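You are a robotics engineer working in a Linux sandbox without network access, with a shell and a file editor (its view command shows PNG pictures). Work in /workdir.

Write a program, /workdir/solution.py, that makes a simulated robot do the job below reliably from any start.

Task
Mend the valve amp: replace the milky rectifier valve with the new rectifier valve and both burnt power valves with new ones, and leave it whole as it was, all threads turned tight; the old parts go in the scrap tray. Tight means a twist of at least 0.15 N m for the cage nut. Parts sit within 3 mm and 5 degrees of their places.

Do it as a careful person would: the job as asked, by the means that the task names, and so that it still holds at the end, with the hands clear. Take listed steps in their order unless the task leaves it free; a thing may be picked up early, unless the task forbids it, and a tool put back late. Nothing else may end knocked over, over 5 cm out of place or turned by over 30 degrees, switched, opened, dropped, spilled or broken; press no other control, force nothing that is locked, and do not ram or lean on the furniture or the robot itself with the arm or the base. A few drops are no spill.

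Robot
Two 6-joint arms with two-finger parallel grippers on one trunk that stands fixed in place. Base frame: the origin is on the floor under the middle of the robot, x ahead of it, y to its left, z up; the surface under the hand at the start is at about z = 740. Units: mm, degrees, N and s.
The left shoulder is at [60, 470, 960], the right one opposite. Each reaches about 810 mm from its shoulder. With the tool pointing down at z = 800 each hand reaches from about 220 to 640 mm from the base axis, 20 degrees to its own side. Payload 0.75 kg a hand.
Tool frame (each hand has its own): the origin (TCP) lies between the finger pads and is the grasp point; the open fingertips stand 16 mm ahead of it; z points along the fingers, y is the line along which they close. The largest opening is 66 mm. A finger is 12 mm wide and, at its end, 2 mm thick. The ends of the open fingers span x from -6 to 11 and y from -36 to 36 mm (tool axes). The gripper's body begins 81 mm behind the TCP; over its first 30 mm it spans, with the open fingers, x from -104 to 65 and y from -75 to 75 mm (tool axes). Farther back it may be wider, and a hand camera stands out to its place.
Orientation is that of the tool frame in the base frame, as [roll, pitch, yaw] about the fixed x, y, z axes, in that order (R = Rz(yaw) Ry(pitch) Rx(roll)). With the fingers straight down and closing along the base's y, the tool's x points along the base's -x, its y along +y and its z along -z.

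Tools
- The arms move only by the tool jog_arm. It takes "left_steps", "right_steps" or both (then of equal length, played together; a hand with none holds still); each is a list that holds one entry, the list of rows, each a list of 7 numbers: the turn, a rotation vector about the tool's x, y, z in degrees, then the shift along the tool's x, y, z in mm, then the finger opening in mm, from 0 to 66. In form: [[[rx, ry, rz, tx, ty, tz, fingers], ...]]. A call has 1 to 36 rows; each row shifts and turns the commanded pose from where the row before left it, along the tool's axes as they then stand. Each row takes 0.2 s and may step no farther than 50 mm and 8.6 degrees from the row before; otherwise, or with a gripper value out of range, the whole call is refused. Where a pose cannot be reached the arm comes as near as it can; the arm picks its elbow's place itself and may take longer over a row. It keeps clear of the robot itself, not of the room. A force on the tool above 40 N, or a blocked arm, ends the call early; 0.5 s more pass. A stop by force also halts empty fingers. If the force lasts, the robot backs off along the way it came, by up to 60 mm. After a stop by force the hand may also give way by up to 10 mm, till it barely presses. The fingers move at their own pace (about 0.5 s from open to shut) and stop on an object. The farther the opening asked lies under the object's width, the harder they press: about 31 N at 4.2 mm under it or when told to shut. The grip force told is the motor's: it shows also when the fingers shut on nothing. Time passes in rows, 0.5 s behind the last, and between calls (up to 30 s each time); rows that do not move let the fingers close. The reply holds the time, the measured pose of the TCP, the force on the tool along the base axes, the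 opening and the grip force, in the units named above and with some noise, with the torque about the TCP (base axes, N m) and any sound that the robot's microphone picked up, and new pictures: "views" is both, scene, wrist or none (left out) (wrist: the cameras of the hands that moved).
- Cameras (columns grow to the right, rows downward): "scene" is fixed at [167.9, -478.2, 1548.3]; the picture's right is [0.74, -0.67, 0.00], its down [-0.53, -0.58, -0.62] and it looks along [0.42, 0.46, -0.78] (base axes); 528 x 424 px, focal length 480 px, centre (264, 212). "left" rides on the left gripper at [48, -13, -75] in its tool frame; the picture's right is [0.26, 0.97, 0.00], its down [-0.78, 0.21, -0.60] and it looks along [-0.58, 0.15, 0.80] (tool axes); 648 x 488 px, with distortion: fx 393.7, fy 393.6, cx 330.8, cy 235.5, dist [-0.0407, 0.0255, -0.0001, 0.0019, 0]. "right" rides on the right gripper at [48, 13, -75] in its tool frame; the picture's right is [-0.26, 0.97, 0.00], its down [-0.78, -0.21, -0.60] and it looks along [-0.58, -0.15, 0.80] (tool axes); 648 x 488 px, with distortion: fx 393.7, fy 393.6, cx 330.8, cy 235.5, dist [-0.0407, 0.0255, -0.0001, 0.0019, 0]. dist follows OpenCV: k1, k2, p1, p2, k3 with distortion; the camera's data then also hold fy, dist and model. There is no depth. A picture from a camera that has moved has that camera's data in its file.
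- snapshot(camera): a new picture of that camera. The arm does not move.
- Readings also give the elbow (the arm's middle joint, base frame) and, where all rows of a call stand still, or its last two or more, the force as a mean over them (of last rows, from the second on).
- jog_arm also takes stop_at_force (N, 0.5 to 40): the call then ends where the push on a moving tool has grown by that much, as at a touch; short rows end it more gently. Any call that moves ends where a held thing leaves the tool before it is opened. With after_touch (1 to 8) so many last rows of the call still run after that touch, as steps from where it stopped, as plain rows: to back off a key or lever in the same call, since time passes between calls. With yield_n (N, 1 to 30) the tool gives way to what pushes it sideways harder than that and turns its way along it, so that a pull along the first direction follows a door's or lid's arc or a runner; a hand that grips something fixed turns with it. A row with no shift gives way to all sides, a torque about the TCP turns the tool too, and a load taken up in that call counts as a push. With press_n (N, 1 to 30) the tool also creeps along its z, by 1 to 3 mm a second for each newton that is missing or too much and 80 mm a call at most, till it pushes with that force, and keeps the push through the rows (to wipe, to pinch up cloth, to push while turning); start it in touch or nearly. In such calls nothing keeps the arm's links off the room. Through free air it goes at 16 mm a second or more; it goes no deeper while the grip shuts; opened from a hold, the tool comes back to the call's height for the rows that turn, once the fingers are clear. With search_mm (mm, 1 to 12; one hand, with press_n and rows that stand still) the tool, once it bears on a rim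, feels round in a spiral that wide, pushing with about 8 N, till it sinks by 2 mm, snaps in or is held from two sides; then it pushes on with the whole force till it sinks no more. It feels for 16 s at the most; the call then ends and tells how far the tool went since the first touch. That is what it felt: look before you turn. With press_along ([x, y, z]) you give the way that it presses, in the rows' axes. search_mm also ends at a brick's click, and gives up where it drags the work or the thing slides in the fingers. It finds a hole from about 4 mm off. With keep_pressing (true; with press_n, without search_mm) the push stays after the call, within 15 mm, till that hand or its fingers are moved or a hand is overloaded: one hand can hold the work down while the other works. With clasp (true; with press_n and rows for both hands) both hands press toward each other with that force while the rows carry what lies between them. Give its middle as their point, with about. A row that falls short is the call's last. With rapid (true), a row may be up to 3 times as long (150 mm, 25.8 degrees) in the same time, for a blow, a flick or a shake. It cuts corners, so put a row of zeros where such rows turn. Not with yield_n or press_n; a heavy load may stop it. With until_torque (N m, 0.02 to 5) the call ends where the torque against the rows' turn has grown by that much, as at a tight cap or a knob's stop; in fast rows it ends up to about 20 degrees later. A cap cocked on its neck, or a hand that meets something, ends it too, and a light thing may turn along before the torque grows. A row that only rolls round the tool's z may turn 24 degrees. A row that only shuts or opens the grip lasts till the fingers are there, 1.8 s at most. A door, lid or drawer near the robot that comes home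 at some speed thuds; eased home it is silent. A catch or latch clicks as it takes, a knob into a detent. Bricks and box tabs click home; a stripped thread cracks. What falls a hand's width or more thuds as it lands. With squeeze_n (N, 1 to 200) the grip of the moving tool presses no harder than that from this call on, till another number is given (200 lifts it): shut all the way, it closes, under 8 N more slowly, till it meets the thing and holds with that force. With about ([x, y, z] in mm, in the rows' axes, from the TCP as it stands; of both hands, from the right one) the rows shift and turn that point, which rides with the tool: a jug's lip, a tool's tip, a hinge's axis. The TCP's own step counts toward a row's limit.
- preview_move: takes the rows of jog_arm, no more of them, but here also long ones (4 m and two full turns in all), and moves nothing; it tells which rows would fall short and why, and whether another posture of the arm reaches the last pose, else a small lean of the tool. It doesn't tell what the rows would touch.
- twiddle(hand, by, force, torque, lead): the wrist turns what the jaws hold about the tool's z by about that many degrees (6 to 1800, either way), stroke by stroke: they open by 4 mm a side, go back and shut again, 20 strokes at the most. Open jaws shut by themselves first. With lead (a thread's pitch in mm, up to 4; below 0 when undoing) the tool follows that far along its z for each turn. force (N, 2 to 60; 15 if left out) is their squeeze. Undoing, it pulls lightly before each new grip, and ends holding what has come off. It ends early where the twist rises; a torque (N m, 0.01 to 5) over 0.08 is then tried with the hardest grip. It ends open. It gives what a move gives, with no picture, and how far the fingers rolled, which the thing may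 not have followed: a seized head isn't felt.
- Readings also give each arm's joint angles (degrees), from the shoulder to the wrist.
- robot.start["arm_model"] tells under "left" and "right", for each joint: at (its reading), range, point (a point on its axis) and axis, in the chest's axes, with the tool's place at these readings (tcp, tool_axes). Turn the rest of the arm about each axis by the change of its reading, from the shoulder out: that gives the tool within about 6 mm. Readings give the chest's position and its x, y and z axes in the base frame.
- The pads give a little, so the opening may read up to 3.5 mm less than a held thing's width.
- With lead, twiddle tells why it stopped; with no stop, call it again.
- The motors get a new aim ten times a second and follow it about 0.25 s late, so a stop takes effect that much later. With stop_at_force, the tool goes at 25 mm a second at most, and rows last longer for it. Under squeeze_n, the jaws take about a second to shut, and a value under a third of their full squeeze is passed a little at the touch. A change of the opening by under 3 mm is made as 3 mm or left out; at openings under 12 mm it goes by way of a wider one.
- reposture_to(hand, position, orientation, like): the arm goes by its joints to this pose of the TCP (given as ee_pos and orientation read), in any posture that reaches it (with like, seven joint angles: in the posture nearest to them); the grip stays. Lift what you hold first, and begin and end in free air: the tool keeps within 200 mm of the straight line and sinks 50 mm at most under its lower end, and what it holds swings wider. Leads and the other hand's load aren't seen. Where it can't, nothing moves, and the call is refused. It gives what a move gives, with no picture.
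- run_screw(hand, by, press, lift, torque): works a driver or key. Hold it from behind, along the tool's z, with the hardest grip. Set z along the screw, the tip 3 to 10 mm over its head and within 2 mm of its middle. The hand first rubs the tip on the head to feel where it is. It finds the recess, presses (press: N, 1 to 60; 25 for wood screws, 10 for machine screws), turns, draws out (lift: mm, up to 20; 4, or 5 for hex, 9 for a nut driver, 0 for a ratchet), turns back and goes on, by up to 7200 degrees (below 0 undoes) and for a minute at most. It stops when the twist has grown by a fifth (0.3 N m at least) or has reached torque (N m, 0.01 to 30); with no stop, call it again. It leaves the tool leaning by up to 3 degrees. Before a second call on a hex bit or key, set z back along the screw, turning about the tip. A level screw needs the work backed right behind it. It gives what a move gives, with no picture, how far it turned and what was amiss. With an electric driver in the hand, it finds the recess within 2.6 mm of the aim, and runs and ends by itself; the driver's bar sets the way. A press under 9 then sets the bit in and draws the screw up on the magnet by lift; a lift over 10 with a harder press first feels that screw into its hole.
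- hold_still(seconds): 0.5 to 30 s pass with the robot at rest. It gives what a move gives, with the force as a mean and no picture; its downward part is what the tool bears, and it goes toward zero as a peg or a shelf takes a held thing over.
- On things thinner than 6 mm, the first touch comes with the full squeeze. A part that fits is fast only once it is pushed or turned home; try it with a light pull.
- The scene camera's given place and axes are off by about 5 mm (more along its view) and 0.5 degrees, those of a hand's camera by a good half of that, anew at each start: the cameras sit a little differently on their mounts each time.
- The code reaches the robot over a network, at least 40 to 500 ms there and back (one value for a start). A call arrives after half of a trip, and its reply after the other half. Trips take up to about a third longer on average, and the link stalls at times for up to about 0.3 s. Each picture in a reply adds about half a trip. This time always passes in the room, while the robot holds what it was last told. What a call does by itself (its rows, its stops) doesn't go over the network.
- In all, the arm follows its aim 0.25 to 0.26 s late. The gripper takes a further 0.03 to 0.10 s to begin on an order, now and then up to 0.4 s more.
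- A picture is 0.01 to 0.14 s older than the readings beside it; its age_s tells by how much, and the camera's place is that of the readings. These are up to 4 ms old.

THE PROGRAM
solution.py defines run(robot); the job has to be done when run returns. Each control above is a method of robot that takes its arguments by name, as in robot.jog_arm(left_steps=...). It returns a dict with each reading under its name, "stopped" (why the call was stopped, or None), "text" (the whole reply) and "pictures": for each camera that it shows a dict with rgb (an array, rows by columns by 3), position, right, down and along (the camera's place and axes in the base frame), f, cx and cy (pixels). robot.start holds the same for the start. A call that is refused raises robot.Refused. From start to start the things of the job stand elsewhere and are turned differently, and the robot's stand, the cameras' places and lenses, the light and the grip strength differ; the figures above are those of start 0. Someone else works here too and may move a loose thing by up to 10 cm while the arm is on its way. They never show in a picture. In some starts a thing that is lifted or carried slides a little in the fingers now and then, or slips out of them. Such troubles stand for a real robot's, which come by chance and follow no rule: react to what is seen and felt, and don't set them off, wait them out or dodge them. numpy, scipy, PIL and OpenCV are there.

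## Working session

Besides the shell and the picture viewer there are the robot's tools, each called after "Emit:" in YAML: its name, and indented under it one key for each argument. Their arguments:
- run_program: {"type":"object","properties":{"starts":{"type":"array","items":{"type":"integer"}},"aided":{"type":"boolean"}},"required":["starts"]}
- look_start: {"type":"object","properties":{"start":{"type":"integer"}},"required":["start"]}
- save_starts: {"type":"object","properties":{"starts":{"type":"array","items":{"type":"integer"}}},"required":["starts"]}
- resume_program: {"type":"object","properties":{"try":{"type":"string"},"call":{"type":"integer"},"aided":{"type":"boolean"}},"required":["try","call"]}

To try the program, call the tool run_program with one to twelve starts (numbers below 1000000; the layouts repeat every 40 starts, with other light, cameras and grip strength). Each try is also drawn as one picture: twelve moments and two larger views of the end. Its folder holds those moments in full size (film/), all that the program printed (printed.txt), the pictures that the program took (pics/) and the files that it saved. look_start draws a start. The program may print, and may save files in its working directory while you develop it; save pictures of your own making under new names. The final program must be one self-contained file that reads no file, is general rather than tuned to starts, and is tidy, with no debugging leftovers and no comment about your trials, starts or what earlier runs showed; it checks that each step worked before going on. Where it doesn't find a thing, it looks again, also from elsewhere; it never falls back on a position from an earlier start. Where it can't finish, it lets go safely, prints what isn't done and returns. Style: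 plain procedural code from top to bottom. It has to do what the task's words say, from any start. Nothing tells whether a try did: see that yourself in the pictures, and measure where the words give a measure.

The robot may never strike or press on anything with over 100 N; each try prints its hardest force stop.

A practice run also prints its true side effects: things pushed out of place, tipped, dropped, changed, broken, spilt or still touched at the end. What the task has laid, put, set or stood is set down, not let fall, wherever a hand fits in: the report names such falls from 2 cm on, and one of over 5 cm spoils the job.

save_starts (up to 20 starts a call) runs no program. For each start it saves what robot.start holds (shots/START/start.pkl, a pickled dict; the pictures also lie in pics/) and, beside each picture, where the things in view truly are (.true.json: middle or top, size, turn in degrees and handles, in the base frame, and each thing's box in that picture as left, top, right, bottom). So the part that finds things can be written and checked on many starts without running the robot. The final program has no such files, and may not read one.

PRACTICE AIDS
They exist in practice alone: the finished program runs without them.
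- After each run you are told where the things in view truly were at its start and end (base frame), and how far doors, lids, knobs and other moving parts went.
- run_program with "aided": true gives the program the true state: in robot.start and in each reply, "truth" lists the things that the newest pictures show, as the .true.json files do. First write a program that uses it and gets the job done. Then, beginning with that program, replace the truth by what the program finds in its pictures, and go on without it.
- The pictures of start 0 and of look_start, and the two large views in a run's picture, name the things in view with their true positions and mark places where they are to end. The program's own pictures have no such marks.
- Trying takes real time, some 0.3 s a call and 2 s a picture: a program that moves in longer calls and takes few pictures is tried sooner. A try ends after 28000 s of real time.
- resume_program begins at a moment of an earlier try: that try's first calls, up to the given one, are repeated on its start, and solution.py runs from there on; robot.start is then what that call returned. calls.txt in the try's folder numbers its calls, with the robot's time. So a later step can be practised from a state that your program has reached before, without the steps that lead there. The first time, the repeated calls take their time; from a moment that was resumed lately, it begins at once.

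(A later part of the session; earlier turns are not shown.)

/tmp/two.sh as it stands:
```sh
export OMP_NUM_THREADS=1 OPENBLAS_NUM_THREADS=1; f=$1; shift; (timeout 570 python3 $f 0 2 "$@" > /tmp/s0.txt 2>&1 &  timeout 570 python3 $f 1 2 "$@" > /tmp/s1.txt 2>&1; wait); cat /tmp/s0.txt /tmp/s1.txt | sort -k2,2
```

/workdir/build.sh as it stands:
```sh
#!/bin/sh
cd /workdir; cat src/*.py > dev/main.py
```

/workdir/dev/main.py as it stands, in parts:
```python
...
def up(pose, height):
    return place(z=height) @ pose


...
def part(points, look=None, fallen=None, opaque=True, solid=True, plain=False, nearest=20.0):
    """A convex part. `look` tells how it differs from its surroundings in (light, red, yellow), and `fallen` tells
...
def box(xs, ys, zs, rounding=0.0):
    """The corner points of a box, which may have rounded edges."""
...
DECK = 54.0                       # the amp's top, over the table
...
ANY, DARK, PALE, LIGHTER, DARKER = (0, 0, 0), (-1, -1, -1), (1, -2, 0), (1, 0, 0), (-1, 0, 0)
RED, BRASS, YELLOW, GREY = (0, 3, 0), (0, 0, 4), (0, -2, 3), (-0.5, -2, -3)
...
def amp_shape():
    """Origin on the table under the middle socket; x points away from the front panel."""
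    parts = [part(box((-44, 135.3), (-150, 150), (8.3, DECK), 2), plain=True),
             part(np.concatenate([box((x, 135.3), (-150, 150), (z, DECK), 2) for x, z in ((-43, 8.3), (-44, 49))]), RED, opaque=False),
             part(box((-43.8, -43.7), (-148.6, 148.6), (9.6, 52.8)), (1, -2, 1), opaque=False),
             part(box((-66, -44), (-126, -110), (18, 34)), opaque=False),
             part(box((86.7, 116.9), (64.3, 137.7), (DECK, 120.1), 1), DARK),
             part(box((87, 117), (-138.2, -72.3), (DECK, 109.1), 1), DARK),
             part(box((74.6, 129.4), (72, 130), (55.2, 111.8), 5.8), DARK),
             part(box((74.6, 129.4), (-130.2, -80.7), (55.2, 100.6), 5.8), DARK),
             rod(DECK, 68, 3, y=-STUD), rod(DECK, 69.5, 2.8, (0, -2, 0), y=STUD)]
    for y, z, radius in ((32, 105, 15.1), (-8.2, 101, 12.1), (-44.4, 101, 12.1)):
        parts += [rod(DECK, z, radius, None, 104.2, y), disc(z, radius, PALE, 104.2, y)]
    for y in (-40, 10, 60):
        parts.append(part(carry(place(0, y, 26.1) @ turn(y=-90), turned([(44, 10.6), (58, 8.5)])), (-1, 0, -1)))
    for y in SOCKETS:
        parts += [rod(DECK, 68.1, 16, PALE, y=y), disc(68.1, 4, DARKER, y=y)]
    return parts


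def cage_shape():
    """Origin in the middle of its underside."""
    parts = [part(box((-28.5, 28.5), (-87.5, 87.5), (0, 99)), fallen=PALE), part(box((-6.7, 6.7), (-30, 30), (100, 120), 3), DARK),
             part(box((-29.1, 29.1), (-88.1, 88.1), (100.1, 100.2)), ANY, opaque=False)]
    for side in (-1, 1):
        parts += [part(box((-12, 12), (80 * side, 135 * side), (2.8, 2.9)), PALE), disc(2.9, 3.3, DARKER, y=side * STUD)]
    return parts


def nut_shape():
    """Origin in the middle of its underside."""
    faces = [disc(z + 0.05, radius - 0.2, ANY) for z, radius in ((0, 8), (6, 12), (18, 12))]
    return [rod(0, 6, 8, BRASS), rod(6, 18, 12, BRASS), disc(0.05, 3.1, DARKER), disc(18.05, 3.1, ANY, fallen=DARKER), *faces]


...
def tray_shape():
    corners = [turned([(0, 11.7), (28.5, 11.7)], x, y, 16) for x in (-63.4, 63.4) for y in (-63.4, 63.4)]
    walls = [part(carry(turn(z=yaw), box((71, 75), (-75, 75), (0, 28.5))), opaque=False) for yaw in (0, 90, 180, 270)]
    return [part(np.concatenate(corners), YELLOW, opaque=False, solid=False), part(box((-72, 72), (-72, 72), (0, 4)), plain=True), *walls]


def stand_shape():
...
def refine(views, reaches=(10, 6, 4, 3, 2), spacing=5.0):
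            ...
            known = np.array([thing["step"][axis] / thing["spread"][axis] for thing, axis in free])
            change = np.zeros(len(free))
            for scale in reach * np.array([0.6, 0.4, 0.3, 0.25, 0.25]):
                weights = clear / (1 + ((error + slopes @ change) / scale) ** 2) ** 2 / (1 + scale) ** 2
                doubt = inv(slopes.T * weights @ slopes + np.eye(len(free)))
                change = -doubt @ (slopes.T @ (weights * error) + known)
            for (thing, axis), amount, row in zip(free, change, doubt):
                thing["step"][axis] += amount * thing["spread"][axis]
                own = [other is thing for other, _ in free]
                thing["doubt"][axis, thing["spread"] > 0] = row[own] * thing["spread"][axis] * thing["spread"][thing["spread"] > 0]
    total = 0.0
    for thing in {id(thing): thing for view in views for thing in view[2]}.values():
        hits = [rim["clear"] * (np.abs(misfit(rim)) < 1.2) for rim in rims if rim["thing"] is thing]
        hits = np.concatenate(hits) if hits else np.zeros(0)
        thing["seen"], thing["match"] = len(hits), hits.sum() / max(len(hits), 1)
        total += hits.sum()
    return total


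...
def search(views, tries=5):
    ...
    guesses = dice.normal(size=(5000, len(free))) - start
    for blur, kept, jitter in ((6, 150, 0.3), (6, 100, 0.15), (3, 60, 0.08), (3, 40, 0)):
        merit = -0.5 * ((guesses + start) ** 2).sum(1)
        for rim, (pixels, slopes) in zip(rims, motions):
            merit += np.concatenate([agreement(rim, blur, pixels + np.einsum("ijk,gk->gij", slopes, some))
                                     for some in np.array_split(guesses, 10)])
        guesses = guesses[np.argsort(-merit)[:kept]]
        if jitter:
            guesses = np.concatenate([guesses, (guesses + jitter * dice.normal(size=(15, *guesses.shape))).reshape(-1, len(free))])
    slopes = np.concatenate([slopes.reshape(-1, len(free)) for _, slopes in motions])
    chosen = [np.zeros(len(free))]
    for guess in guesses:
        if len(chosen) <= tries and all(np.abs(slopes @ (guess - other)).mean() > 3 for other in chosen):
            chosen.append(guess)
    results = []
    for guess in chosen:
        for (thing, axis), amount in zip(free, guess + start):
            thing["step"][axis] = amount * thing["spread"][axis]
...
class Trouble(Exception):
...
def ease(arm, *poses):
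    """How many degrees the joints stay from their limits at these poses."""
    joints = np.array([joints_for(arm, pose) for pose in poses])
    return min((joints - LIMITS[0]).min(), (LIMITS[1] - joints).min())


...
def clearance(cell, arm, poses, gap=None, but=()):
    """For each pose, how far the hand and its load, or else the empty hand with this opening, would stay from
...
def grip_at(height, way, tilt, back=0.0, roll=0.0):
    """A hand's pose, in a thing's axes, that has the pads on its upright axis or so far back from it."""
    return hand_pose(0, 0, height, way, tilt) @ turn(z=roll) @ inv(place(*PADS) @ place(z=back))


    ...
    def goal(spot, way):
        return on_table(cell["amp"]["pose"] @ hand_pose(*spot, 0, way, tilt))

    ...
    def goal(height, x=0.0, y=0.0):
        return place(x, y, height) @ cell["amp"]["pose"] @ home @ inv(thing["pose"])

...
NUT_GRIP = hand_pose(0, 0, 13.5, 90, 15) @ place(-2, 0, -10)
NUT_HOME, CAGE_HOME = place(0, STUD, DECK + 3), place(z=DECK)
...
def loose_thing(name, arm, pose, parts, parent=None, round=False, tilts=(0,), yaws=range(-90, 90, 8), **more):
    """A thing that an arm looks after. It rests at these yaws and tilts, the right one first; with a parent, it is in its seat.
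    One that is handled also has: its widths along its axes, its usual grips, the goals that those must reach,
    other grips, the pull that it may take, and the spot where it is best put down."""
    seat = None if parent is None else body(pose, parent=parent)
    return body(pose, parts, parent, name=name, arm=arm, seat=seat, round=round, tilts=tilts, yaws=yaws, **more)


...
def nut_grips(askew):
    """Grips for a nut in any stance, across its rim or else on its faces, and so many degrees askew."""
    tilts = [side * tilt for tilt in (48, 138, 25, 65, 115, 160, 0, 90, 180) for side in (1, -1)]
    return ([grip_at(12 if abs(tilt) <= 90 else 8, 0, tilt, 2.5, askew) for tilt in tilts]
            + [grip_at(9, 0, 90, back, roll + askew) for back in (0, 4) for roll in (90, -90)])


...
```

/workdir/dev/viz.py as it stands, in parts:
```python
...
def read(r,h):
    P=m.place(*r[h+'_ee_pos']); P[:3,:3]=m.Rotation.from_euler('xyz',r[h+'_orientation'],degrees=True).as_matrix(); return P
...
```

```bash
cd /workdir && cat src/f_job.py
```

```text
# ---------------------------------------------------------------- handling things

SPOTS = [(x, y) for x in (-130, -180, -230) for y in range(-180, 181, 60)]        # on the table before the amp


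def grip_at(height, way, tilt, back=0.0, roll=0.0):
    """A hand's pose, in a thing's axes, that has the pads on its upright axis or so far back from it."""
    return hand_pose(0, 0, height, way, tilt) @ turn(z=roll) @ inv(place(*PADS) @ place(z=back))


def width_at(thing, grip):
    return thing["widths"][np.abs(grip[:3, 1]).argmax()]


def opening_for(thing, grip):
    return min(width_at(thing, grip) + (10 if thing["parent"] is None and doubt_about(thing) is FALLEN else 16), 66)


def choose_grip(cell, arms, thing, pose, grips, goals, ample, enough=1.0):
    """Of these grips on a thing at this pose, the first that leaves the joints and the hand ample room, here and at
    its goals, or else the roomiest. A loose round thing may be spun for that. Gives (arm, spin, grip) or None."""
    def room(arm, spin, grip):
        hand = pose @ turn(z=spin) @ grip
        if hand[2, 2] > -0.5 or abs(hand[2, 1]) > 0.5:
            return 0
        poses = [hand @ place(z=-70), hand @ place(z=-35), hand, up(hand, 35), *[goal @ grip for goal in goals]]
        least, but = ease(arm, *poses), [thing, other_arm(cell, arm)["hand"]]
        for gap, checked in ((opening_for(thing, grip), poses), (66, poses[:1])):
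            least = min(least, 2 * clearance(cell, arm, checked, gap, but).min()) if least > enough else least
        return least

    spins = sorted(range(-165, 181, 15), key=abs) if thing["round"] and thing["parent"] is not thing["seat"]["parent"] else [0]
    best = None
    for choice in [(arm, spin, grip) for arm in arms for grip in grips for spin in spins]:
        if enough < ample and (found := room(*choice)) > enough:
            best, enough = choice, found
    return best


def way_to_grip(cell, thing):
    """One of a thing's usual grips with its own arm, or else any grip with any arm. Gives (arm, spin, grip) or None."""
    arms = thing["arm"], other_arm(cell, thing["arm"])
    return (choose_grip(cell, arms[:1], thing, world_pose(thing), thing["grips"], thing["goals"], 13)
            or choose_grip(cell, arms, thing, world_pose(thing), thing["other_grips"], (), 4))


def approach(cell, arm, thing, grip):
    """Brings the open fingers around a thing, by sight."""
    park(cell, other_arm(cell, arm))
    travel(cell, arm, world_pose(thing) @ grip @ place(z=-70))
    sight(cell, arm, thing)
    if clearance(cell, arm, [world_pose(thing) @ grip @ place(z=-35)], but=[thing])[0] < 5:
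        set_grip(arm, opening_for(thing, grip))
    move(arm, world_pose(thing) @ grip @ place(z=-35), within=3)
    sight(cell, arm, thing)
    set_grip(arm, opening_for(thing, grip))
    move(arm, world_pose(thing) @ grip, pace=10, within=1.6)


def lift(arm, thing, grip, height, most):
    """Shuts the fingers on a thing and draws it up. Tells whether it rose by this height under `most` newtons."""
    set_grip(arm, 0)
    if abs(arm["gap"] + 1.6 - width_at(thing, grip)) > 4:
        raise Trouble(f"the fingers missed the {thing['name']}")
    in_hand = inv(where(arm)) @ world_pose(thing)
    in_hand[1, 3] -= carry(in_hand @ grip, PADS)[1]
    if not pull(arm, height, most):
        return False
    thing.update(pose=in_hand, parent=arm["hand"], held=True)
    arm["load"] = thing
    arm["lag_doubt"][:, 0, 0] += 0.1
    move(arm, up(where(arm), 34 - height), pace=10)
    return True


def pick(cell, thing):
    """Has a hand lift a thing, by one of its usual grips or else in any way. Gives that hand."""
    for arm in cell["left"], cell["right"]:
        if arm["load"] is thing:
            return arm
    choice = way_to_grip(cell, thing)
    if choice is None:
        lose(cell, thing)
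        raise Trouble(f"the {thing['name']} can't be reached")
    arm, spin, grip = choice
    thing["pose"] = thing["pose"] @ turn(z=spin)
    thing["well_held"] = arm is thing["arm"] and (among(grip, thing["grips"]) or among(thing, cell["old"]))
    approach(cell, arm, thing, grip)
    if not lift(arm, thing, grip, 14, thing["pull"]):
        raise Trouble(f"the {thing['name']} is held fast")
    return arm


def take(cell, thing):
    """Takes a thing up by a grip that serves for its job; if it lies badly for that, it is first moved and turned."""
    for _ in range(4):
        arm = pick(cell, thing)
        if thing["well_held"]:
            return
        put_down(cell, arm)
    raise Trouble(f"the {thing['name']} can't be turned the right way")


def let_go(arm, parent, slack):
    """Opens the fingers by so much; the load stays on its new parent."""
    if arm["load"] is not None:
        attach(arm["load"], parent)
    arm["load"] = None
    arm["lag_doubt"][:, 0, 0] += 0.1
    set_grip(arm, min(arm["gap"] + slack, 66))


def release(arm, parent=None):
    """Lets go and backs away."""
    let_go(arm, parent, 16)
    ends = [up(where(arm) @ place(z=-back), rise) for back, rise in ((45, 25), (0, 50), (45, 0), (0, 0))]
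    move(arm, max(ends, key=lambda end: ease(arm, end) > 0), pace=12)
    set_grip(arm, 66)


def put_down(cell, arm):
    """Sets the load on a free spot of the table: the right way up, and within reach of its best grips, if the hand can."""
    thing = arm["load"]

    def on_table(hand):
        return up(hand, TABLE - carry(hand @ thing["pose"], corners_of(thing))[:, 2].min())

    def awry(tilt):
        hand = on_table(hand_pose(0, 0, 0, 0, tilt))
        if min(carry(hand, shape["points"])[:, 2].min() for shape in arm["hand"]["parts"][:4]) < TABLE + 7:
            return np.inf
        return min(abs(lean(hand @ thing["pose"]) - abs(rest)) + 15 * rank for rank, rest in enumerate(thing["tilts"]))

    def goal(spot, way):
        return on_table(cell["amp"]["pose"] @ hand_pose(*spot, 0, way, tilt))

    def best_place():
        for grips, goals in (thing["grips"], thing["goals"]), (thing["other_grips"][:2], ()), (thing["other_grips"][2:18], ()):
            for each in free:
                if choose_grip(cell, [thing["arm"]], thing, goal(*each) @ thing["pose"], grips, goals, 4.1, 4):
                    return each
        return free[0]

    look(cell, [arm], [(thing, IN_HAND)])
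    tilt = min(range(-80, 81), key=awry)
    spots = sorted(SPOTS, key=lambda spot: norm(np.subtract(spot, thing["spot"])))
    free = [(spot, way) for spot in spots for way in sorted(range(-150, 181, 30), key=lambda way: abs(way - 90))
            if ease(arm, goal(spot, way), up(goal(spot, way), 60)) > 6 and clearance(cell, arm, [up(goal(spot, way), 13)])[0] > 11]
    if not free:
        raise Trouble(f"there is no room for the {thing['name']}")
    spot, way = best_place()
    travel(cell, arm, up(goal(spot, way), 40))
    look(cell, [arm], [(thing, IN_HAND)])
    move(arm, up(goal(spot, way), 12), within=4)
    lower(arm, goal(spot, way))
    release(arm)
    settle(cell, thing)
    sight(cell, arm, thing)
    settle(cell, thing)


def mate(cell, arms, home, depth):
    """Lines the first arm's load up over its home on the amp, by sight, and feels it onto what guides it there.
    `depth` is how far above its home it first touches. Gives the hand's pose that has it home."""
    arm, thing = arms[0], arms[0]["load"]

    def goal(height, x=0.0, y=0.0):
        return place(x, y, height) @ cell["amp"]["pose"] @ home @ inv(thing["pose"])

    def foot():
        return thing["pose"][:3, 3]

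    move(arm, goal(depth + 14), pace=10, within=3, point=foot())
    seen = look(cell, arms, [(thing, IN_HAND)])
    for x, y in ((0, 0), (0, -1.2), (-1.2, 0), (0, 1.2), (1.2, 0)):
        for _ in range(4):
            move(arm, goal(depth + 5, x, y), pace=10, within=1, point=foot())
            if look(cell, arms, [(thing, IN_HAND)]):
                seen = True
                if norm(miss_of(arm, goal(depth + 5, x, y), foot())[:2]) < 1.2:
                    break
        if not seen:
            raise Trouble(f"the {thing['name']} can't be seen in the fingers")
        ring = [(x + 1.5 * np.cos(angle), y + 1.5 * np.sin(angle)) for angle in np.radians(range(0, 541, 30))]
        for wiggle in [], [], ring:
            push(arm, [goal(depth - 2, *spot) for spot in ((x, y), *wiggle, (x, y))], -3, foot())
            if miss_of(arm, goal(depth), foot())[2] < -2.5:
                return goal(0)
    raise Trouble(f"the {thing['name']} didn't go on")


def check_home(cell, arms, thing, home, spread):
    """Looks whether a thing that was let go sits at its home on the amp."""
    thing["pose"] = home.copy()
    seen = look(cell, arms, [(thing, spread)])
    x, y, z = (thing["pose"] - home)[:3, 3]
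    if not (seen and np.hypot(x, y) < 3 and -4 < z < 2 and lean(thing["pose"]) < 3.5):
        lose(cell, thing)
        raise Trouble(f"the {thing['name']} isn't down in its place")


# ---------------------------------------------------------------- the steps of the job

NUT_GRIP = hand_pose(0, 0, 13.5, 90, 15) @ place(-2, 0, -10)
NUT_HOME, CAGE_HOME = place(0, STUD, DECK + 3), place(z=DECK)
THREAD = 6.0                      # how high the nut rises on the stud before it comes free, at 1 mm a turn


def loose_thing(name, arm, pose, parts, parent=None, round=False, tilts=(0,), yaws=range(-90, 90, 8), **more):
    """A thing that an arm looks after. It rests at these yaws and tilts, the right one first; with a parent, it is in its seat.
    One that is handled also has: its widths along its axes, its usual grips, the goals that those must reach,
    other grips, the pull that it may take, and the spot where it is best put down."""
    seat = None if parent is None else body(pose, parent=parent)
    return body(pose, parts, parent, name=name, arm=arm, seat=seat, round=round, tilts=tilts, yaws=yaws, **more)


def valve_thing(name, arm, pose, parent, kind, grips, goals=()):
    height, width = kind["height"], kind["glass"] + kind["base"]
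    others = [grip_at(at, 0, side * tilt, back) for back in (0, 4) for at in (height - 32, height - 18, 22)
              for tilt in (90, 70, 110, 50, 130, 35, 145) for side in (1, -1)]
    return loose_thing(name, arm, pose, valve_shape(kind, name == "new valve"), parent, True, (93, -93, 0), kind=kind,
                       widths=(width, width), grips=[grip_at(height - 26, *grip) for grip in grips],
                       goals=goals, other_grips=others, pull=32, spot=(-130, 0))


def nut_grips(askew):
    """Grips for a nut in any stance, across its rim or else on its faces, and so many degrees askew."""
    tilts = [side * tilt for tilt in (48, 138, 25, 65, 115, 160, 0, 90, 180) for side in (1, -1)]
    return ([grip_at(12 if abs(tilt) <= 90 else 8, 0, tilt, 2.5, askew) for tilt in tilts]
            + [grip_at(9, 0, 90, back, roll + askew) for back in (0, 4) for roll in (90, -90)])


def list_things(cell, amp):
    """Notes the things of the job; the tray and the holder are as yet only guessed, to the amp's left and right."""
    left, right = cell["left"], cell["right"]
    tray = loose_thing("scrap tray", left, amp["pose"] @ place(0, 300), tray_shape(), yaws=range(-45, 45, 5))
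    holder = loose_thing("valve holder", right, amp["pose"] @ place(-20, -250), holder_shape())
    cage = loose_thing("cage", right, CAGE_HOME, cage_shape(), amp, False, (0, 90, -90), widths=(15, 60),
                       grips=[grip_at(114, 90, tilt) for tilt in (40, 44, 48)],
                       goals=[amp["pose"] @ up(CAGE_HOME, height) for height in (0, 115)],
                       other_grips=[grip_at(114, way, tilt) for tilt in (0, 20, -20, 40, -40) for way in (90, -90)]
                       + [grip_at(111, way, side * tilt) for tilt in (50, 60, 70, 78) for side in (1, -1) for way in (0, 180)], pull=15, spot=(-230, 0))
    nut = loose_thing("nut", right, NUT_HOME, nut_shape(), amp, True, (0, 90, -90, 180), range(-90, 90, 20), widths=(24, 24, 18),
                      grips=[NUT_GRIP], goals=(), other_grips=nut_grips(0) + nut_grips(22) + nut_grips(-22), pull=15, spot=(-130, -60))
    old, new = [], []
    for y, x, kind in zip(SOCKETS, SLOTS, KINDS):
        home = place(0, y, SEATED)
        way = bearing(left, carry(amp["pose"], home[:3, 3])) - heading(amp["pose"])
        old.append(valve_thing("old valve", left, home @ turn(z=way), amp, kind, [(0, tilt) for tilt in range(42, 55, 2)]))
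        new.append(valve_thing("new valve", right, place(x, 0, 4), holder, kind,
                               [(way, tilt) for way in (66, 24, 45) for tilt in (30, 24, 36, 18, 12, 48, 54)],
                               [amp["pose"] @ up(home, height) for height in (0, 60)]))
    cell.update(amp=amp, tray=tray, holder=holder, cage=cage, nut=nut, old=old, new=new)
    cell["things"] += [amp, tray, holder, cage, nut, *old, *new]


def survey(cell):
    """Finds the amp with both hands, then the scrap tray and the holder of new valves."""
    arms = cell["left"], cell["right"]
    if "amp" not in cell:
        hands, (one, two) = zip(*[find_amp(cell, arm) for arm in arms])
        amp = body(shifted(one, gap_between(one, two) / 2), amp_shape(), name="amp")
        for arm, hand in zip(arms, hands):
            arm["hand"]["pose"] = amp["pose"] @ hand
            learn_warp(arm)
        list_things(cell, amp)
    find(cell, cell["tray"])
    find(cell, cell["holder"])


def twirl(arm, nut, way, rounds, torque):
    """Turns the nut by rounds of three strokes of the wrist, an eighth of a turn each; way 1 tightens.
    The hand ends open. Tells whether the nut resisted with this torque."""
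    pose = world_pose(nut["parent"]) @ place(0, STUD, nut["pose"][2, 3]) @ NUT_GRIP
    move(arm, pose, within=1.5)
    aim, half = aim_for(arm, joints_for(arm, pose)), np.eye(6)[5] * 30 * way
    regrip = [(aim - half, 33), (aim - half, 33), (aim - half, 0)]
    stroke = [(aim + half, 0), (aim + half, 0), (aim + half, 33)]
    for _ in range(rounds):
        play(arm, regrip, rest=0)
        if abs(arm["gap"] + 1.6 - nut["widths"][0]) > 5:
            raise Trouble("the fingers missed the nut")
        if play(arm, (stroke + regrip) * 2 + stroke, rest=0, until_torque=torque):
            set_grip(arm, 33)
            return True
        nut["pose"][2, 3] = np.clip(nut["pose"][2, 3] - way * 3 / 8, NUT_HOME[2, 3], NUT_HOME[2, 3] + THREAD)
    play(arm, [(aim, 33)])
    return False


def take_nut_off(cell):
    right, nut = cell["right"], cell["nut"]
    if nut["parent"] is cell["amp"]:
        approach(cell, right, nut, NUT_GRIP)
        for count in range(12):
            twirl(right, nut, -1, 3, 1.5)
            if count >= 5 and lift(right, nut, NUT_GRIP, 5, 7):
                break
            set_grip(right, 33)
        else:
            raise Trouble("the nut doesn't come off")
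    set_nut_aside(cell, DECK + 1.5)


def set_nut_aside(cell, level):
    """Moves the nut to the table if it is in a hand, or has fallen onto something above this level."""
    nut = cell["nut"]
    if nut["held"] or carry(world_pose(nut), corners_of(nut))[:, 2].min() > TABLE + level:
        put_down(cell, pick(cell, nut))


def take_cage_off(cell):
    amp, cage = cell["amp"], cell["cage"]
    arm = pick(cell, cage)
    for height in (45, 110):
        over = amp["pose"] @ up(CAGE_HOME, height)
        x, y, z = (over - world_pose(cage))[:3, 3]
        if np.hypot(x, y) < 20 and z > 0:
            move(arm, over @ inv(cage["pose"]), pace=10, within=4)
    put_down(cell, arm)


def scrap_valve(cell, number):
    left, tray, valve = cell["left"], cell["tray"], cell["old"][number]

    def in_tray():
        return np.abs(carry(inv(tray["pose"]) @ world_pose(valve), middle_of(valve))).max() < 65

    def lay():
        tilt = min(range(-40, 41), key=lambda tilt: abs(lean(hand_pose(0, 0, 0, 0, tilt) @ valve["pose"]) - 93))
        pose = hand_pose(0, 0, 0, 180 if tilt < 0 else 0, tilt)
        middle, base = carry(pose @ valve["pose"], [middle_of(valve), (0, 0, 12)])
        return tray["pose"] @ place(-middle[0], 38 * (1 - number) - middle[1], 4 + valve["kind"]["base"] - base[2]) @ pose

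    if not valve["held"] and in_tray() and way_to_grip(cell, valve) is None:
        return
    take(cell, valve)
    travel(cell, left, up(lay(), 70))
    if not look(cell, [left], [(tray, ON_TABLE), (valve, IN_HAND)]):
        lose(cell, tray)
        raise Trouble("the scrap tray isn't where it was")
    move(left, up(lay(), 40), up(lay(), 14), pace=15, within=3)
    lower(left, lay())
    let_go(left, None, 9)
    move(left, up(where(left), 60), pace=15)
    set_grip(left, 66)
    move(left, up(where(left), 50))
    if not look(cell, [left], [(valve, (8, 8, 4, 8, 8, 0)), (tray, ON_TABLE)]):
        find(cell, valve)
    if not in_tray():
        raise Trouble("an old valve isn't in the scrap tray")


def fit_valve(cell, number):
    left, right, amp, valve = cell["left"], cell["right"], cell["amp"], cell["new"][number]
    home = place(0, SOCKETS[number], SEATED)
    take(cell, valve)
    travel(cell, right, amp["pose"] @ up(home, 40) @ inv(valve["pose"]))
    travel(cell, left, facing(left, carry(amp["pose"] @ home, (0, 0, 25)), -50, 15, 280))
    goal = mate(cell, [right, left], home, 12)
    right["heard"] = ""
    for force in range(6, 43, 4):
        push(right, [goal], -force)
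        if "snap" in right["heard"] or right["force"][2] > 30:
            break
    release(right, amp)
    check_home(cell, [right, left], valve, home, (1, 1, 3, 2, 2, 0))


def put_cage_on(cell):
    left, right, amp, cage = cell["left"], cell["right"], cell["amp"], cell["cage"]
    take(cell, cage)
    travel(cell, right, amp["pose"] @ up(CAGE_HOME, 112) @ inv(cage["pose"]))
    travel(cell, left, facing(left, carry(amp["pose"], (0, 50, 110)), -35, 15, 330))
    for height in (105, 60):
        look(cell, [right, left], [(cage, IN_HAND)])
        move(right, amp["pose"] @ up(CAGE_HOME, height) @ inv(cage["pose"]), pace=10, within=2.5)
    lower(right, mate(cell, [right, left], CAGE_HOME, 14))
    release(right, amp)
    check_home(cell, [right, left], cage, CAGE_HOME, (2, 2, 3, 2, 2, 1))


def put_nut_on(cell):
    right, amp, nut = cell["right"], cell["amp"], cell["nut"]
    take(cell, nut)
    travel(cell, right, amp["pose"] @ up(NUT_HOME, 40) @ inv(nut["pose"]))
    push(right, [up(mate(cell, [right], NUT_HOME, 12.5), THREAD - 1)], -3)
    release(right, amp)
    check_home(cell, [right], nut, up(NUT_HOME, THREAD), (1.5, 1.5, 2, 1, 1, 0))


def tighten_nut(cell):
    """Runs the nut down till it is seen to be down and resists more twist than the job asks for, three times over."""
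    right, nut = cell["right"], cell["nut"]
    if nut["parent"] is not cell["amp"]:
        put_nut_on(cell)
    approach(cell, right, nut, NUT_GRIP)
    for _ in range(10):
        firm = all(twirl(right, nut, 1, rounds, 0.2) for rounds in (3, 1, 1))
        nut["pose"] = place(0, STUD, nut["pose"][2, 3])
        look(cell, [right], [(nut, (0, 0, 1.5, 0, 0, 0))])
        if firm and nut["pose"][2, 3] < NUT_HOME[2, 3] + 1.8:
            return release(right)
    raise Trouble("the nut doesn't come tight")


STEPS = [("find the amp, the scrap tray and the new valves", survey),
         ("take the cage nut off", take_nut_off),
         ("take the cage off", take_cage_off),
         ("clear the amp's top", set_nut_aside, 8),
         ("scrap the milky rectifier valve", scrap_valve, 0),
         ("scrap the first burnt power valve", scrap_valve, 1),
         ("scrap the second burnt power valve", scrap_valve, 2),
         ("fit the new rectifier valve", fit_valve, 0),
         ("fit the first new power valve", fit_valve, 1),
         ("fit the second new power valve", fit_valve, 2),
         ("put the cage back", put_cage_on),
         ("put the cage nut back", put_nut_on),
         ("turn the cage nut tight", tighten_nut)]
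```

```bash
cd /workdir && awk '{ if (length($0) > 130) print FILENAME": "FNR": "length($0) }' src/*.py; python3 - <<'E'
import re
p='/workdir/src/f_job.py'
s=open(p).read()
old='''    cage = loose_thing("cage", right, CAGE_HOME, cage_shape(), amp, False, (0, 90, -90), widths=(15, 60),
                       grips=[grip_at(114, 90, tilt) for tilt in (40, 44, 48)],
                       goals=[amp["pose"] @ up(CAGE_HOME, height) for height in (0, 115)],
                       other_grips=[grip_at(114, way, tilt) for tilt in (0, 20, -20, 40, -40) for way in (90, -90)]
                       + [grip_at(111, way, side * tilt) for tilt in (50, 60, 70, 78) for side in (1, -1) for way in (0, 180)], pull=15, spot=(-230, 0))
    nut = loose_thing("nut", right, NUT_HOME, nut_shape(), amp, True, (0, 90, -90, 180), range(-90, 90, 20), widths=(24, 24, 18),
                      grips=[NUT_GRIP], goals=(), other_grips=nut_grips(0) + nut_grips(22) + nut_grips(-22), pull=15, spot=(-130, -60))
'''
new='''    across = [grip_at(114, way, tilt) for tilt in (0, 20, -20, 40, -40) for way in (90, -90)]
    along = [grip_at(111, way, side * tilt) for tilt in (50, 60, 70, 78) for side in (1, -1) for way in (0, 180)]
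    cage = loose_thing("cage", right, CAGE_HOME, cage_shape(), amp, False, (0, 90, -90), widths=(15, 60),
                       grips=[grip_at(114, 90, tilt) for tilt in (40, 44, 48)],
                       goals=[amp["pose"] @ up(CAGE_HOME, height) for height in (0, 115)],
                       other_grips=across + along, pull=15, spot=(-230, 0))
    nut = loose_thing("nut", right, NUT_HOME, nut_shape(), amp, True, (0, 90, -90, 180), range(-90, 90, 20),
                      widths=(24, 24, 18), grips=[NUT_GRIP], goals=(),
                      other_grips=nut_grips(0) + nut_grips(22) + nut_grips(-22), pull=15, spot=(-130, -60))
'''
assert old in s
open(p,'w').write(s.replace(old,new))
p='/workdir/src/a_geom.py'
s=open(p).read()
print(repr(s[-120:]))
E
./build.sh; awk '{ if (length($0) > 130) print FNR": "length($0) }' dev/main.py; python3 -m pyflakes dev/main.py 2>&1 | head; grep -n -B3 -A1 '^# -----' dev/main.py
```

```text
src/b_shapes.py: 30: 135
src/b_shapes.py: 49: 131
src/b_shapes.py: 82: 138
src/c_vision.py: 222: 131
src/c_vision.py: 274: 131
src/f_job.py: 150: 131
src/f_job.py: 244: 152
src/f_job.py: 246: 135
'ht):\n    return [(top - height + height * np.sin(a), radius * np.cos(a)) for a in np.radians([0, 18, 36, 54, 72, 85])]\n\n'
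134: 135
153: 131
186: 138
425: 131
477: 131
1243: 131
python3.13: No module named pyflakes
3-from scipy.spatial import ConvexHull
4-from scipy.spatial.transform import Rotation
5-
6:# ---------------------------------------------------------------- poses (4 x 4, mm and degrees)
7-
--
63-    return upright(x, y, z, way) @ turn(y=180 - tilt)
64-
65-
66:# ---------------------------------------------------------------- shapes: things are sets of convex parts
67-
--
104-
105-
106-
107:# ---------------------------------------------------------------- the things of the job and the hands
108-
--
201-        parts += [part(piece((16.3, (-1.2, 8.8), (0, 1.75)), waist), look),
202-                  part(piece((-30, *waist[1:]), (-47, (-28, 28), (5.5, 26)), (-81, (-20, 20), (6, 26))))]
203-    return parts
204:# ---------------------------------------------------------------- fitting shapes to pictures
205-
--
578-    refine(views, (3, 2))
579-
580-
581:# ---------------------------------------------------------------- the arms: geometry, true poses, moves
582-
--
855-    follow(arm, best[1])
856-
857-
858:# ---------------------------------------------------------------- looking: what is where, and where the hands truly are
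859-
--
1093-        raise Trouble(f"the {thing['name']} isn't where it was")
1094-
1095-
1096:# ---------------------------------------------------------------- handling things
1097-
--
1294-        raise Trouble(f"the {thing['name']} isn't down in its place")
1295-
1296-
1297:# ---------------------------------------------------------------- the steps of the job
1298-
--
1516-         ("turn the cage nut tight", tighten_nut)]
1517-
1518-
1519:# ---------------------------------------------------------------- the job as a whole
1520-
```

```bash
cd /workdir && sh /tmp/two.sh dev/dry.py 2>&1 | tail -50
```

```text
0 [ 484. -302.] 13 None r.nut 90/15:26/8 down@[ 371. -109.]/0 r.cag 90/40:21/23 down@[271. -48.]/0 l.old -0/42:14/21 l.old -0/42:19/21 l.old -0/48:11/30 r.new 66/30:17/8 r.new 66/18:17/7 r.new 66/30:31/30 r.cag 90/40:18/21 r.nut 90/15:30/6 12s
1 [ 462. -297.] -2 None r.nut 90/15:30/8 down@[ 371. -109.]/0 r.cag 90/40:29/23 down@[271. -48.]/0 l.old -0/42:12/21 l.old -0/42:18/21 l.old -0/48:9/30 r.new 66/30:21/8 r.new 66/18:22/7 r.new 66/30:17/30 r.cag 90/40:16/21 r.nut 90/15:28/6 12s
10 [ 490. -285.] 21 None r.new 66/30:17/8 r.new 66/18:18/7 r.new 66/30:32/30 r.cag 90/40:19/20 r.nut 90/15:30/6 12s
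11 [ 424. -280.] -10 None r.new 66/30:20/8 r.new 66/18:20/7 r.new 66/18:14/30 r.cag 90/40:16/19 r.nut 90/15:27/6 12s
12 [ 465. -268.] -15 None r.new 66/30:17/8 r.new 66/18:20/7 r.new 66/18:14/30 r.cag 90/40:14/20 r.nut 90/15:24/6 13s
13 [ 509. -263.] 3 None r.new 66/30:19/8 r.new 66/18:20/7 r.new 66/30:22/30 r.cag 90/40:16/19 r.nut 90/15:28/6 12s
14 [ 507. -277.] 4 None r.new 66/30:21/8 r.new 66/18:22/7 r.new 66/30:18/30 r.cag 90/48:13/27 r.nut 90/15:23/6 13s
15 [ 536. -294.] 8 None r.new 66/30:24/8 r.new 66/18:25/7 r.new 66/30:27/30 r.cag 90/40:14/21 r.nut 90/15:25/6 13s
16 [ 532. -264.] -7 None r.new 66/30:22/8 r.new 66/18:23/7 r.new 66/30:14/30 r.cag 90/40:14/19 r.nut 90/15:25/6 13s
17 [ 506. -275.] -17 None r.new 66/30:19/8 r.new 66/18:20/7 r.new 66/18:17/30 r.cag 90/40:14/21 r.nut 90/15:24/6 12s
18 [ 455. -292.] 15 None r.new 66/30:22/8 r.new 66/18:23/7 r.new 66/30:29/30 r.cag 90/40:17/19 r.nut 90/15:27/6 13s
19 [ 516. -309.] 1 None r.new 66/30:19/8 r.new 66/18:20/7 r.new 66/30:24/30 r.cag 90/40:17/18 r.nut 90/15:29/6 12s
2 [ 466. -304.] 5 None r.new 66/30:21/8 r.new 66/18:22/7 r.new 66/30:25/30 r.cag 90/40:19/21 r.nut 90/15:30/6 12s
20 [ 455. -275.] -5 None r.new 66/30:19/8 r.new 66/18:20/7 r.new 66/30:16/30 r.cag 90/40:20/20 r.nut 90/15:31/6 13s
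21 [ 545. -307.] -6 None r.new 66/30:25/8 r.new 66/18:26/7 r.new 66/30:24/30 r.cag 90/40:19/19 r.nut 90/15:28/6 13s
22 [ 499. -316.] -3 None r.new 66/30:18/8 r.new 66/18:19/7 r.new 66/30:19/30 r.cag 90/40:15/20 r.nut 90/15:28/6 12s
23 [ 460. -318.] 2 None r.new 66/30:18/8 r.new 66/18:19/7 r.new 66/30:18/30 r.cag 90/40:14/21 r.nut 90/15:26/6 12s
24 [ 547. -273.] 15 None r.new 66/30:18/8 r.new 66/18:20/7 r.new 66/30:32/30 r.cag 90/40:17/21 r.nut 90/15:30/6 12s
25 [ 481. -299.] 14 None r.new 66/30:24/8 r.new 66/18:25/7 r.new 66/30:29/30 r.cag 90/40:16/19 r.nut 90/15:26/6 12s
26 [ 417. -295.] -2 None r.new 66/30:19/8 r.new 66/18:20/7 r.new 66/30:13/30 r.cag 90/40:16/20 r.nut 90/15:28/6 13s
27 [ 434. -283.] 19 None r.new 66/30:14/8 r.new 66/18:15/7 r.new 66/30:30/30 r.cag 90/40:14/19 r.nut 90/15:29/6 13s
28 [ 538. -285.] -22 None r.new 66/30:17/8 r.new 66/18:18/7 r.new 66/24:19/30 r.cag 90/40:20/21 r.nut 90/15:31/6 12s
29 [ 488. -275.] 15 None r.new 66/30:16/8 r.new 66/18:17/7 r.new 66/30:32/30 r.cag 90/40:20/21 r.nut 90/15:30/6 13s
3 [ 445. -279.] 11 None r.new 66/30:20/8 r.new 66/18:21/7 r.new 66/30:26/30 r.cag 90/40:19/21 r.nut 90/15:30/6 13s
30 [ 545. -307.] -6 None r.new 66/30:22/8 r.new 66/18:23/7 r.new 66/30:21/30 r.cag 90/40:16/20 r.nut 90/15:26/6 13s
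31 [ 469. -316.] 3 None r.new 66/30:18/8 r.new 66/18:18/7 r.new 66/30:23/30 r.cag 90/40:17/21 r.nut 90/15:29/6 13s
32 [ 530. -270.] 12 None r.new 66/30:20/8 r.new 66/18:21/7 r.new 66/30:29/30 r.cag 90/40:15/20 r.nut 90/15:27/6 13s
33 [ 446. -299.] 4 None r.new 66/30:18/8 r.new 66/18:19/7 r.new 66/30:22/30 r.cag 90/40:19/21 r.nut 90/15:30/6 13s
34 [ 502. -273.] 8 None r.new 66/30:18/8 r.new 66/18:19/7 r.new 66/30:29/30 r.cag 90/40:19/19 r.nut 90/15:31/6 13s
35 [ 443. -298.] 19 None r.new 66/30:16/8 r.new 66/18:17/7 r.new 66/30:30/30 r.cag 90/40:17/19 r.nut 90/15:29/6 13s
36 [ 483. -263.] 12 None r.new 66/30:17/8 r.new 66/18:18/7 r.new 66/30:30/30 r.cag 90/40:19/19 r.nut 90/15:32/6 13s
37 [ 523. -267.] 12 None r.new 66/30:16/8 r.new 66/18:17/7 r.new 66/30:31/30 r.cag 90/40:17/20 r.nut 90/15:29/6 13s
38 [ 555. -296.] -10 None r.new 66/30:14/8 r.new 66/18:14/7 r.new 66/30:20/30 r.cag 90/40:16/19 r.nut 90/15:31/6 13s
39 [ 474. -255.] -1 None r.new 66/30:22/8 r.new 66/18:23/7 r.new 66/30:20/30 r.cag 90/40:21/20 r.nut 90/15:30/6 13s
4 [ 438. -305.] 2 None r.new 66/30:21/8 r.new 66/18:22/7 r.new 66/30:14/30 r.cag 90/48:15/27 r.nut 90/15:25/6 13s
5 [ 515. -292.] 8 None r.new 66/30:16/8 r.new 66/18:16/7 r.new 66/30:27/30 r.cag 90/40:16/20 r.nut 90/15:28/6 13s
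6 [ 458. -283.] 5 None r.new 66/30:24/8 r.new 66/18:25/7 r.new 66/30:19/30 r.cag 90/40:14/20 r.nut 90/15:24/6 13s
7 [ 474. -297.] -2 None r.new 66/30:19/8 r.new 66/18:20/7 r.new 66/30:18/30 r.cag 90/40:17/21 r.nut 90/15:30/6 13s
8 [ 545. -307.] -6 None r.new 66/30:21/8 r.new 66/18:22/7 r.new 66/30:17/30 r.cag 90/44:13/23 r.nut 90/15:24/6 13s
9 [ 450. -285.] -10 None r.new 66/30:16/8 r.new 66/18:17/7 r.new 66/12:17/30 r.cag 90/48:14/27 r.nut 90/15:23/6 12s
```

```bash
cd /workdir && python3 - <<'E'
def sub(p, old, new):
    p='/workdir/src/'+p
    s=open(p).read()
    assert s.count(old)==1, (p, old)
    open(p,'w').write(s.replace(old,new))
sub('b_shapes.py','''             part(np.concatenate([box((x, 135.3), (-150, 150), (z, DECK), 2) for x, z in ((-43, 8.3), (-44, 49))]), RED, opaque=False),
''','''             part(shell, RED, opaque=False),
''')
sub('b_shapes.py','''    parts = [part(box((-44, 135.3), (-150, 150), (8.3, DECK), 2), plain=True),
''','''    shell = np.concatenate([box((x, 135.3), (-150, 150), (z, DECK), 2) for x, z in ((-43, 8.3), (-44, 49))])
    parts = [part(box((-44, 135.3), (-150, 150), (8.3, DECK), 2), plain=True),
''')
sub('b_shapes.py','''    parts = [part(box((-28.5, 28.5), (-87.5, 87.5), (0, 99)), fallen=PALE), part(box((-6.7, 6.7), (-30, 30), (100, 120), 3), DARK),
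''','''    parts = [part(box((-28.5, 28.5), (-87.5, 87.5), (0, 99)), fallen=PALE),
             part(box((-6.7, 6.7), (-30, 30), (100, 120), 3), DARK),
''')
sub('b_shapes.py','''    return [part(np.concatenate(corners), YELLOW, opaque=False, solid=False), part(box((-72, 72), (-72, 72), (0, 4)), plain=True), *walls]
''','''    return [part(np.concatenate(corners), YELLOW, opaque=False, solid=False),
            part(box((-72, 72), (-72, 72), (0, 4)), plain=True), *walls]
''')
sub('c_vision.py','''                own = [other is thing for other, _ in free]
                thing["doubt"][axis, thing["spread"] > 0] = row[own] * thing["spread"][axis] * thing["spread"][thing["spread"] > 0]
''','''                own, axes = [other is thing for other, _ in free], thing["spread"] > 0
                thing["doubt"][axis, axes] = row[own] * thing["spread"][axis] * thing["spread"][axes]
''')
sub('c_vision.py','''            guesses = np.concatenate([guesses, (guesses + jitter * dice.normal(size=(15, *guesses.shape))).reshape(-1, len(free))])
''','''            nearby = guesses + jitter * dice.normal(size=(15, *guesses.shape))
            guesses = np.concatenate([guesses, nearby.reshape(-1, len(free))])
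''')
sub('f_job.py','''            if ease(arm, goal(spot, way), up(goal(spot, way), 60)) > 6 and clearance(cell, arm, [up(goal(spot, way), 13)])[0] > 11]
''','''            if ease(arm, goal(spot, way), up(goal(spot, way), 60)) > 6
            and clearance(cell, arm, [up(goal(spot, way), 13)])[0] > 11]
''')
import glob
files=sorted(glob.glob('/workdir/src/*.py'))
for i,p in enumerate(files):
    s=open(p).read().strip('\n')+'\n'
    open(p,'w').write(('\n\n' if i else '')+s)
E
./build.sh; awk '{ if (length($0) > 130) print FNR": "length($0) }' dev/main.py
python3 - <<'E'
import ast,collections,re
src=open('/workdir/dev/main.py').read()
t=ast.parse(src)
defs=[n.name for n in t.body if isinstance(n,(ast.FunctionDef,ast.ClassDef))]
for n in t.body:
    if isinstance(n,ast.Assign):
        for x in ast.walk(n.targets[0]):
            if isinstance(x,ast.Name): defs.append(x.id)
uses=collections.Counter(x.id for x in ast.walk(t) if isinstance(x,ast.Name) and isinstance(x.ctx,ast.Load))
print('unused top-level:',[d for d in defs if not uses[d]])
import builtins
for f in t.body:
    if isinstance(f,ast.FunctionDef):
        st={x.id for x in ast.walk(f) if isinstance(x,ast.Name) and isinstance(x.ctx,ast.Store)}|{a.arg for x in ast.walk(f) if isinstance(x,ast.arguments) for a in x.args+([x.vararg] if x.vararg else [])+([x.kwarg] if x.kwarg else [])}|{x.name for x in ast.walk(f) if isinstance(x,(ast.FunctionDef,ast.ExceptHandler)) and x is not f and x.name}
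        ld={x.id for x in ast.walk(f) if isinstance(x,ast.Name) and isinstance(x.ctx,ast.Load)}
        un=st-ld-{'_'}
        und=ld-st-set(defs)-set(dir(builtins))-{'np','cv2','ConvexHull','Rotation'}
        if un or und: print(f.name,'unused',un,'undefined',und)
print(re.findall(r'open\(|pickle|truth|imwrite|print\(',src))
E
cp dev/main.py solution.py; cp solution.py bak/solution_047.py; cp -r src bak/src_ctx12a; wc solution.py; md5sum solution.py
```

```text
unused top-level: ['run']
move unused set() undefined {'point', 'pace', 'within'}
['print(', 'print(', 'print(']
 1573  9618 74680 solution.py
997a745944b963fa5b033fdfe96b366a  solution.py
```

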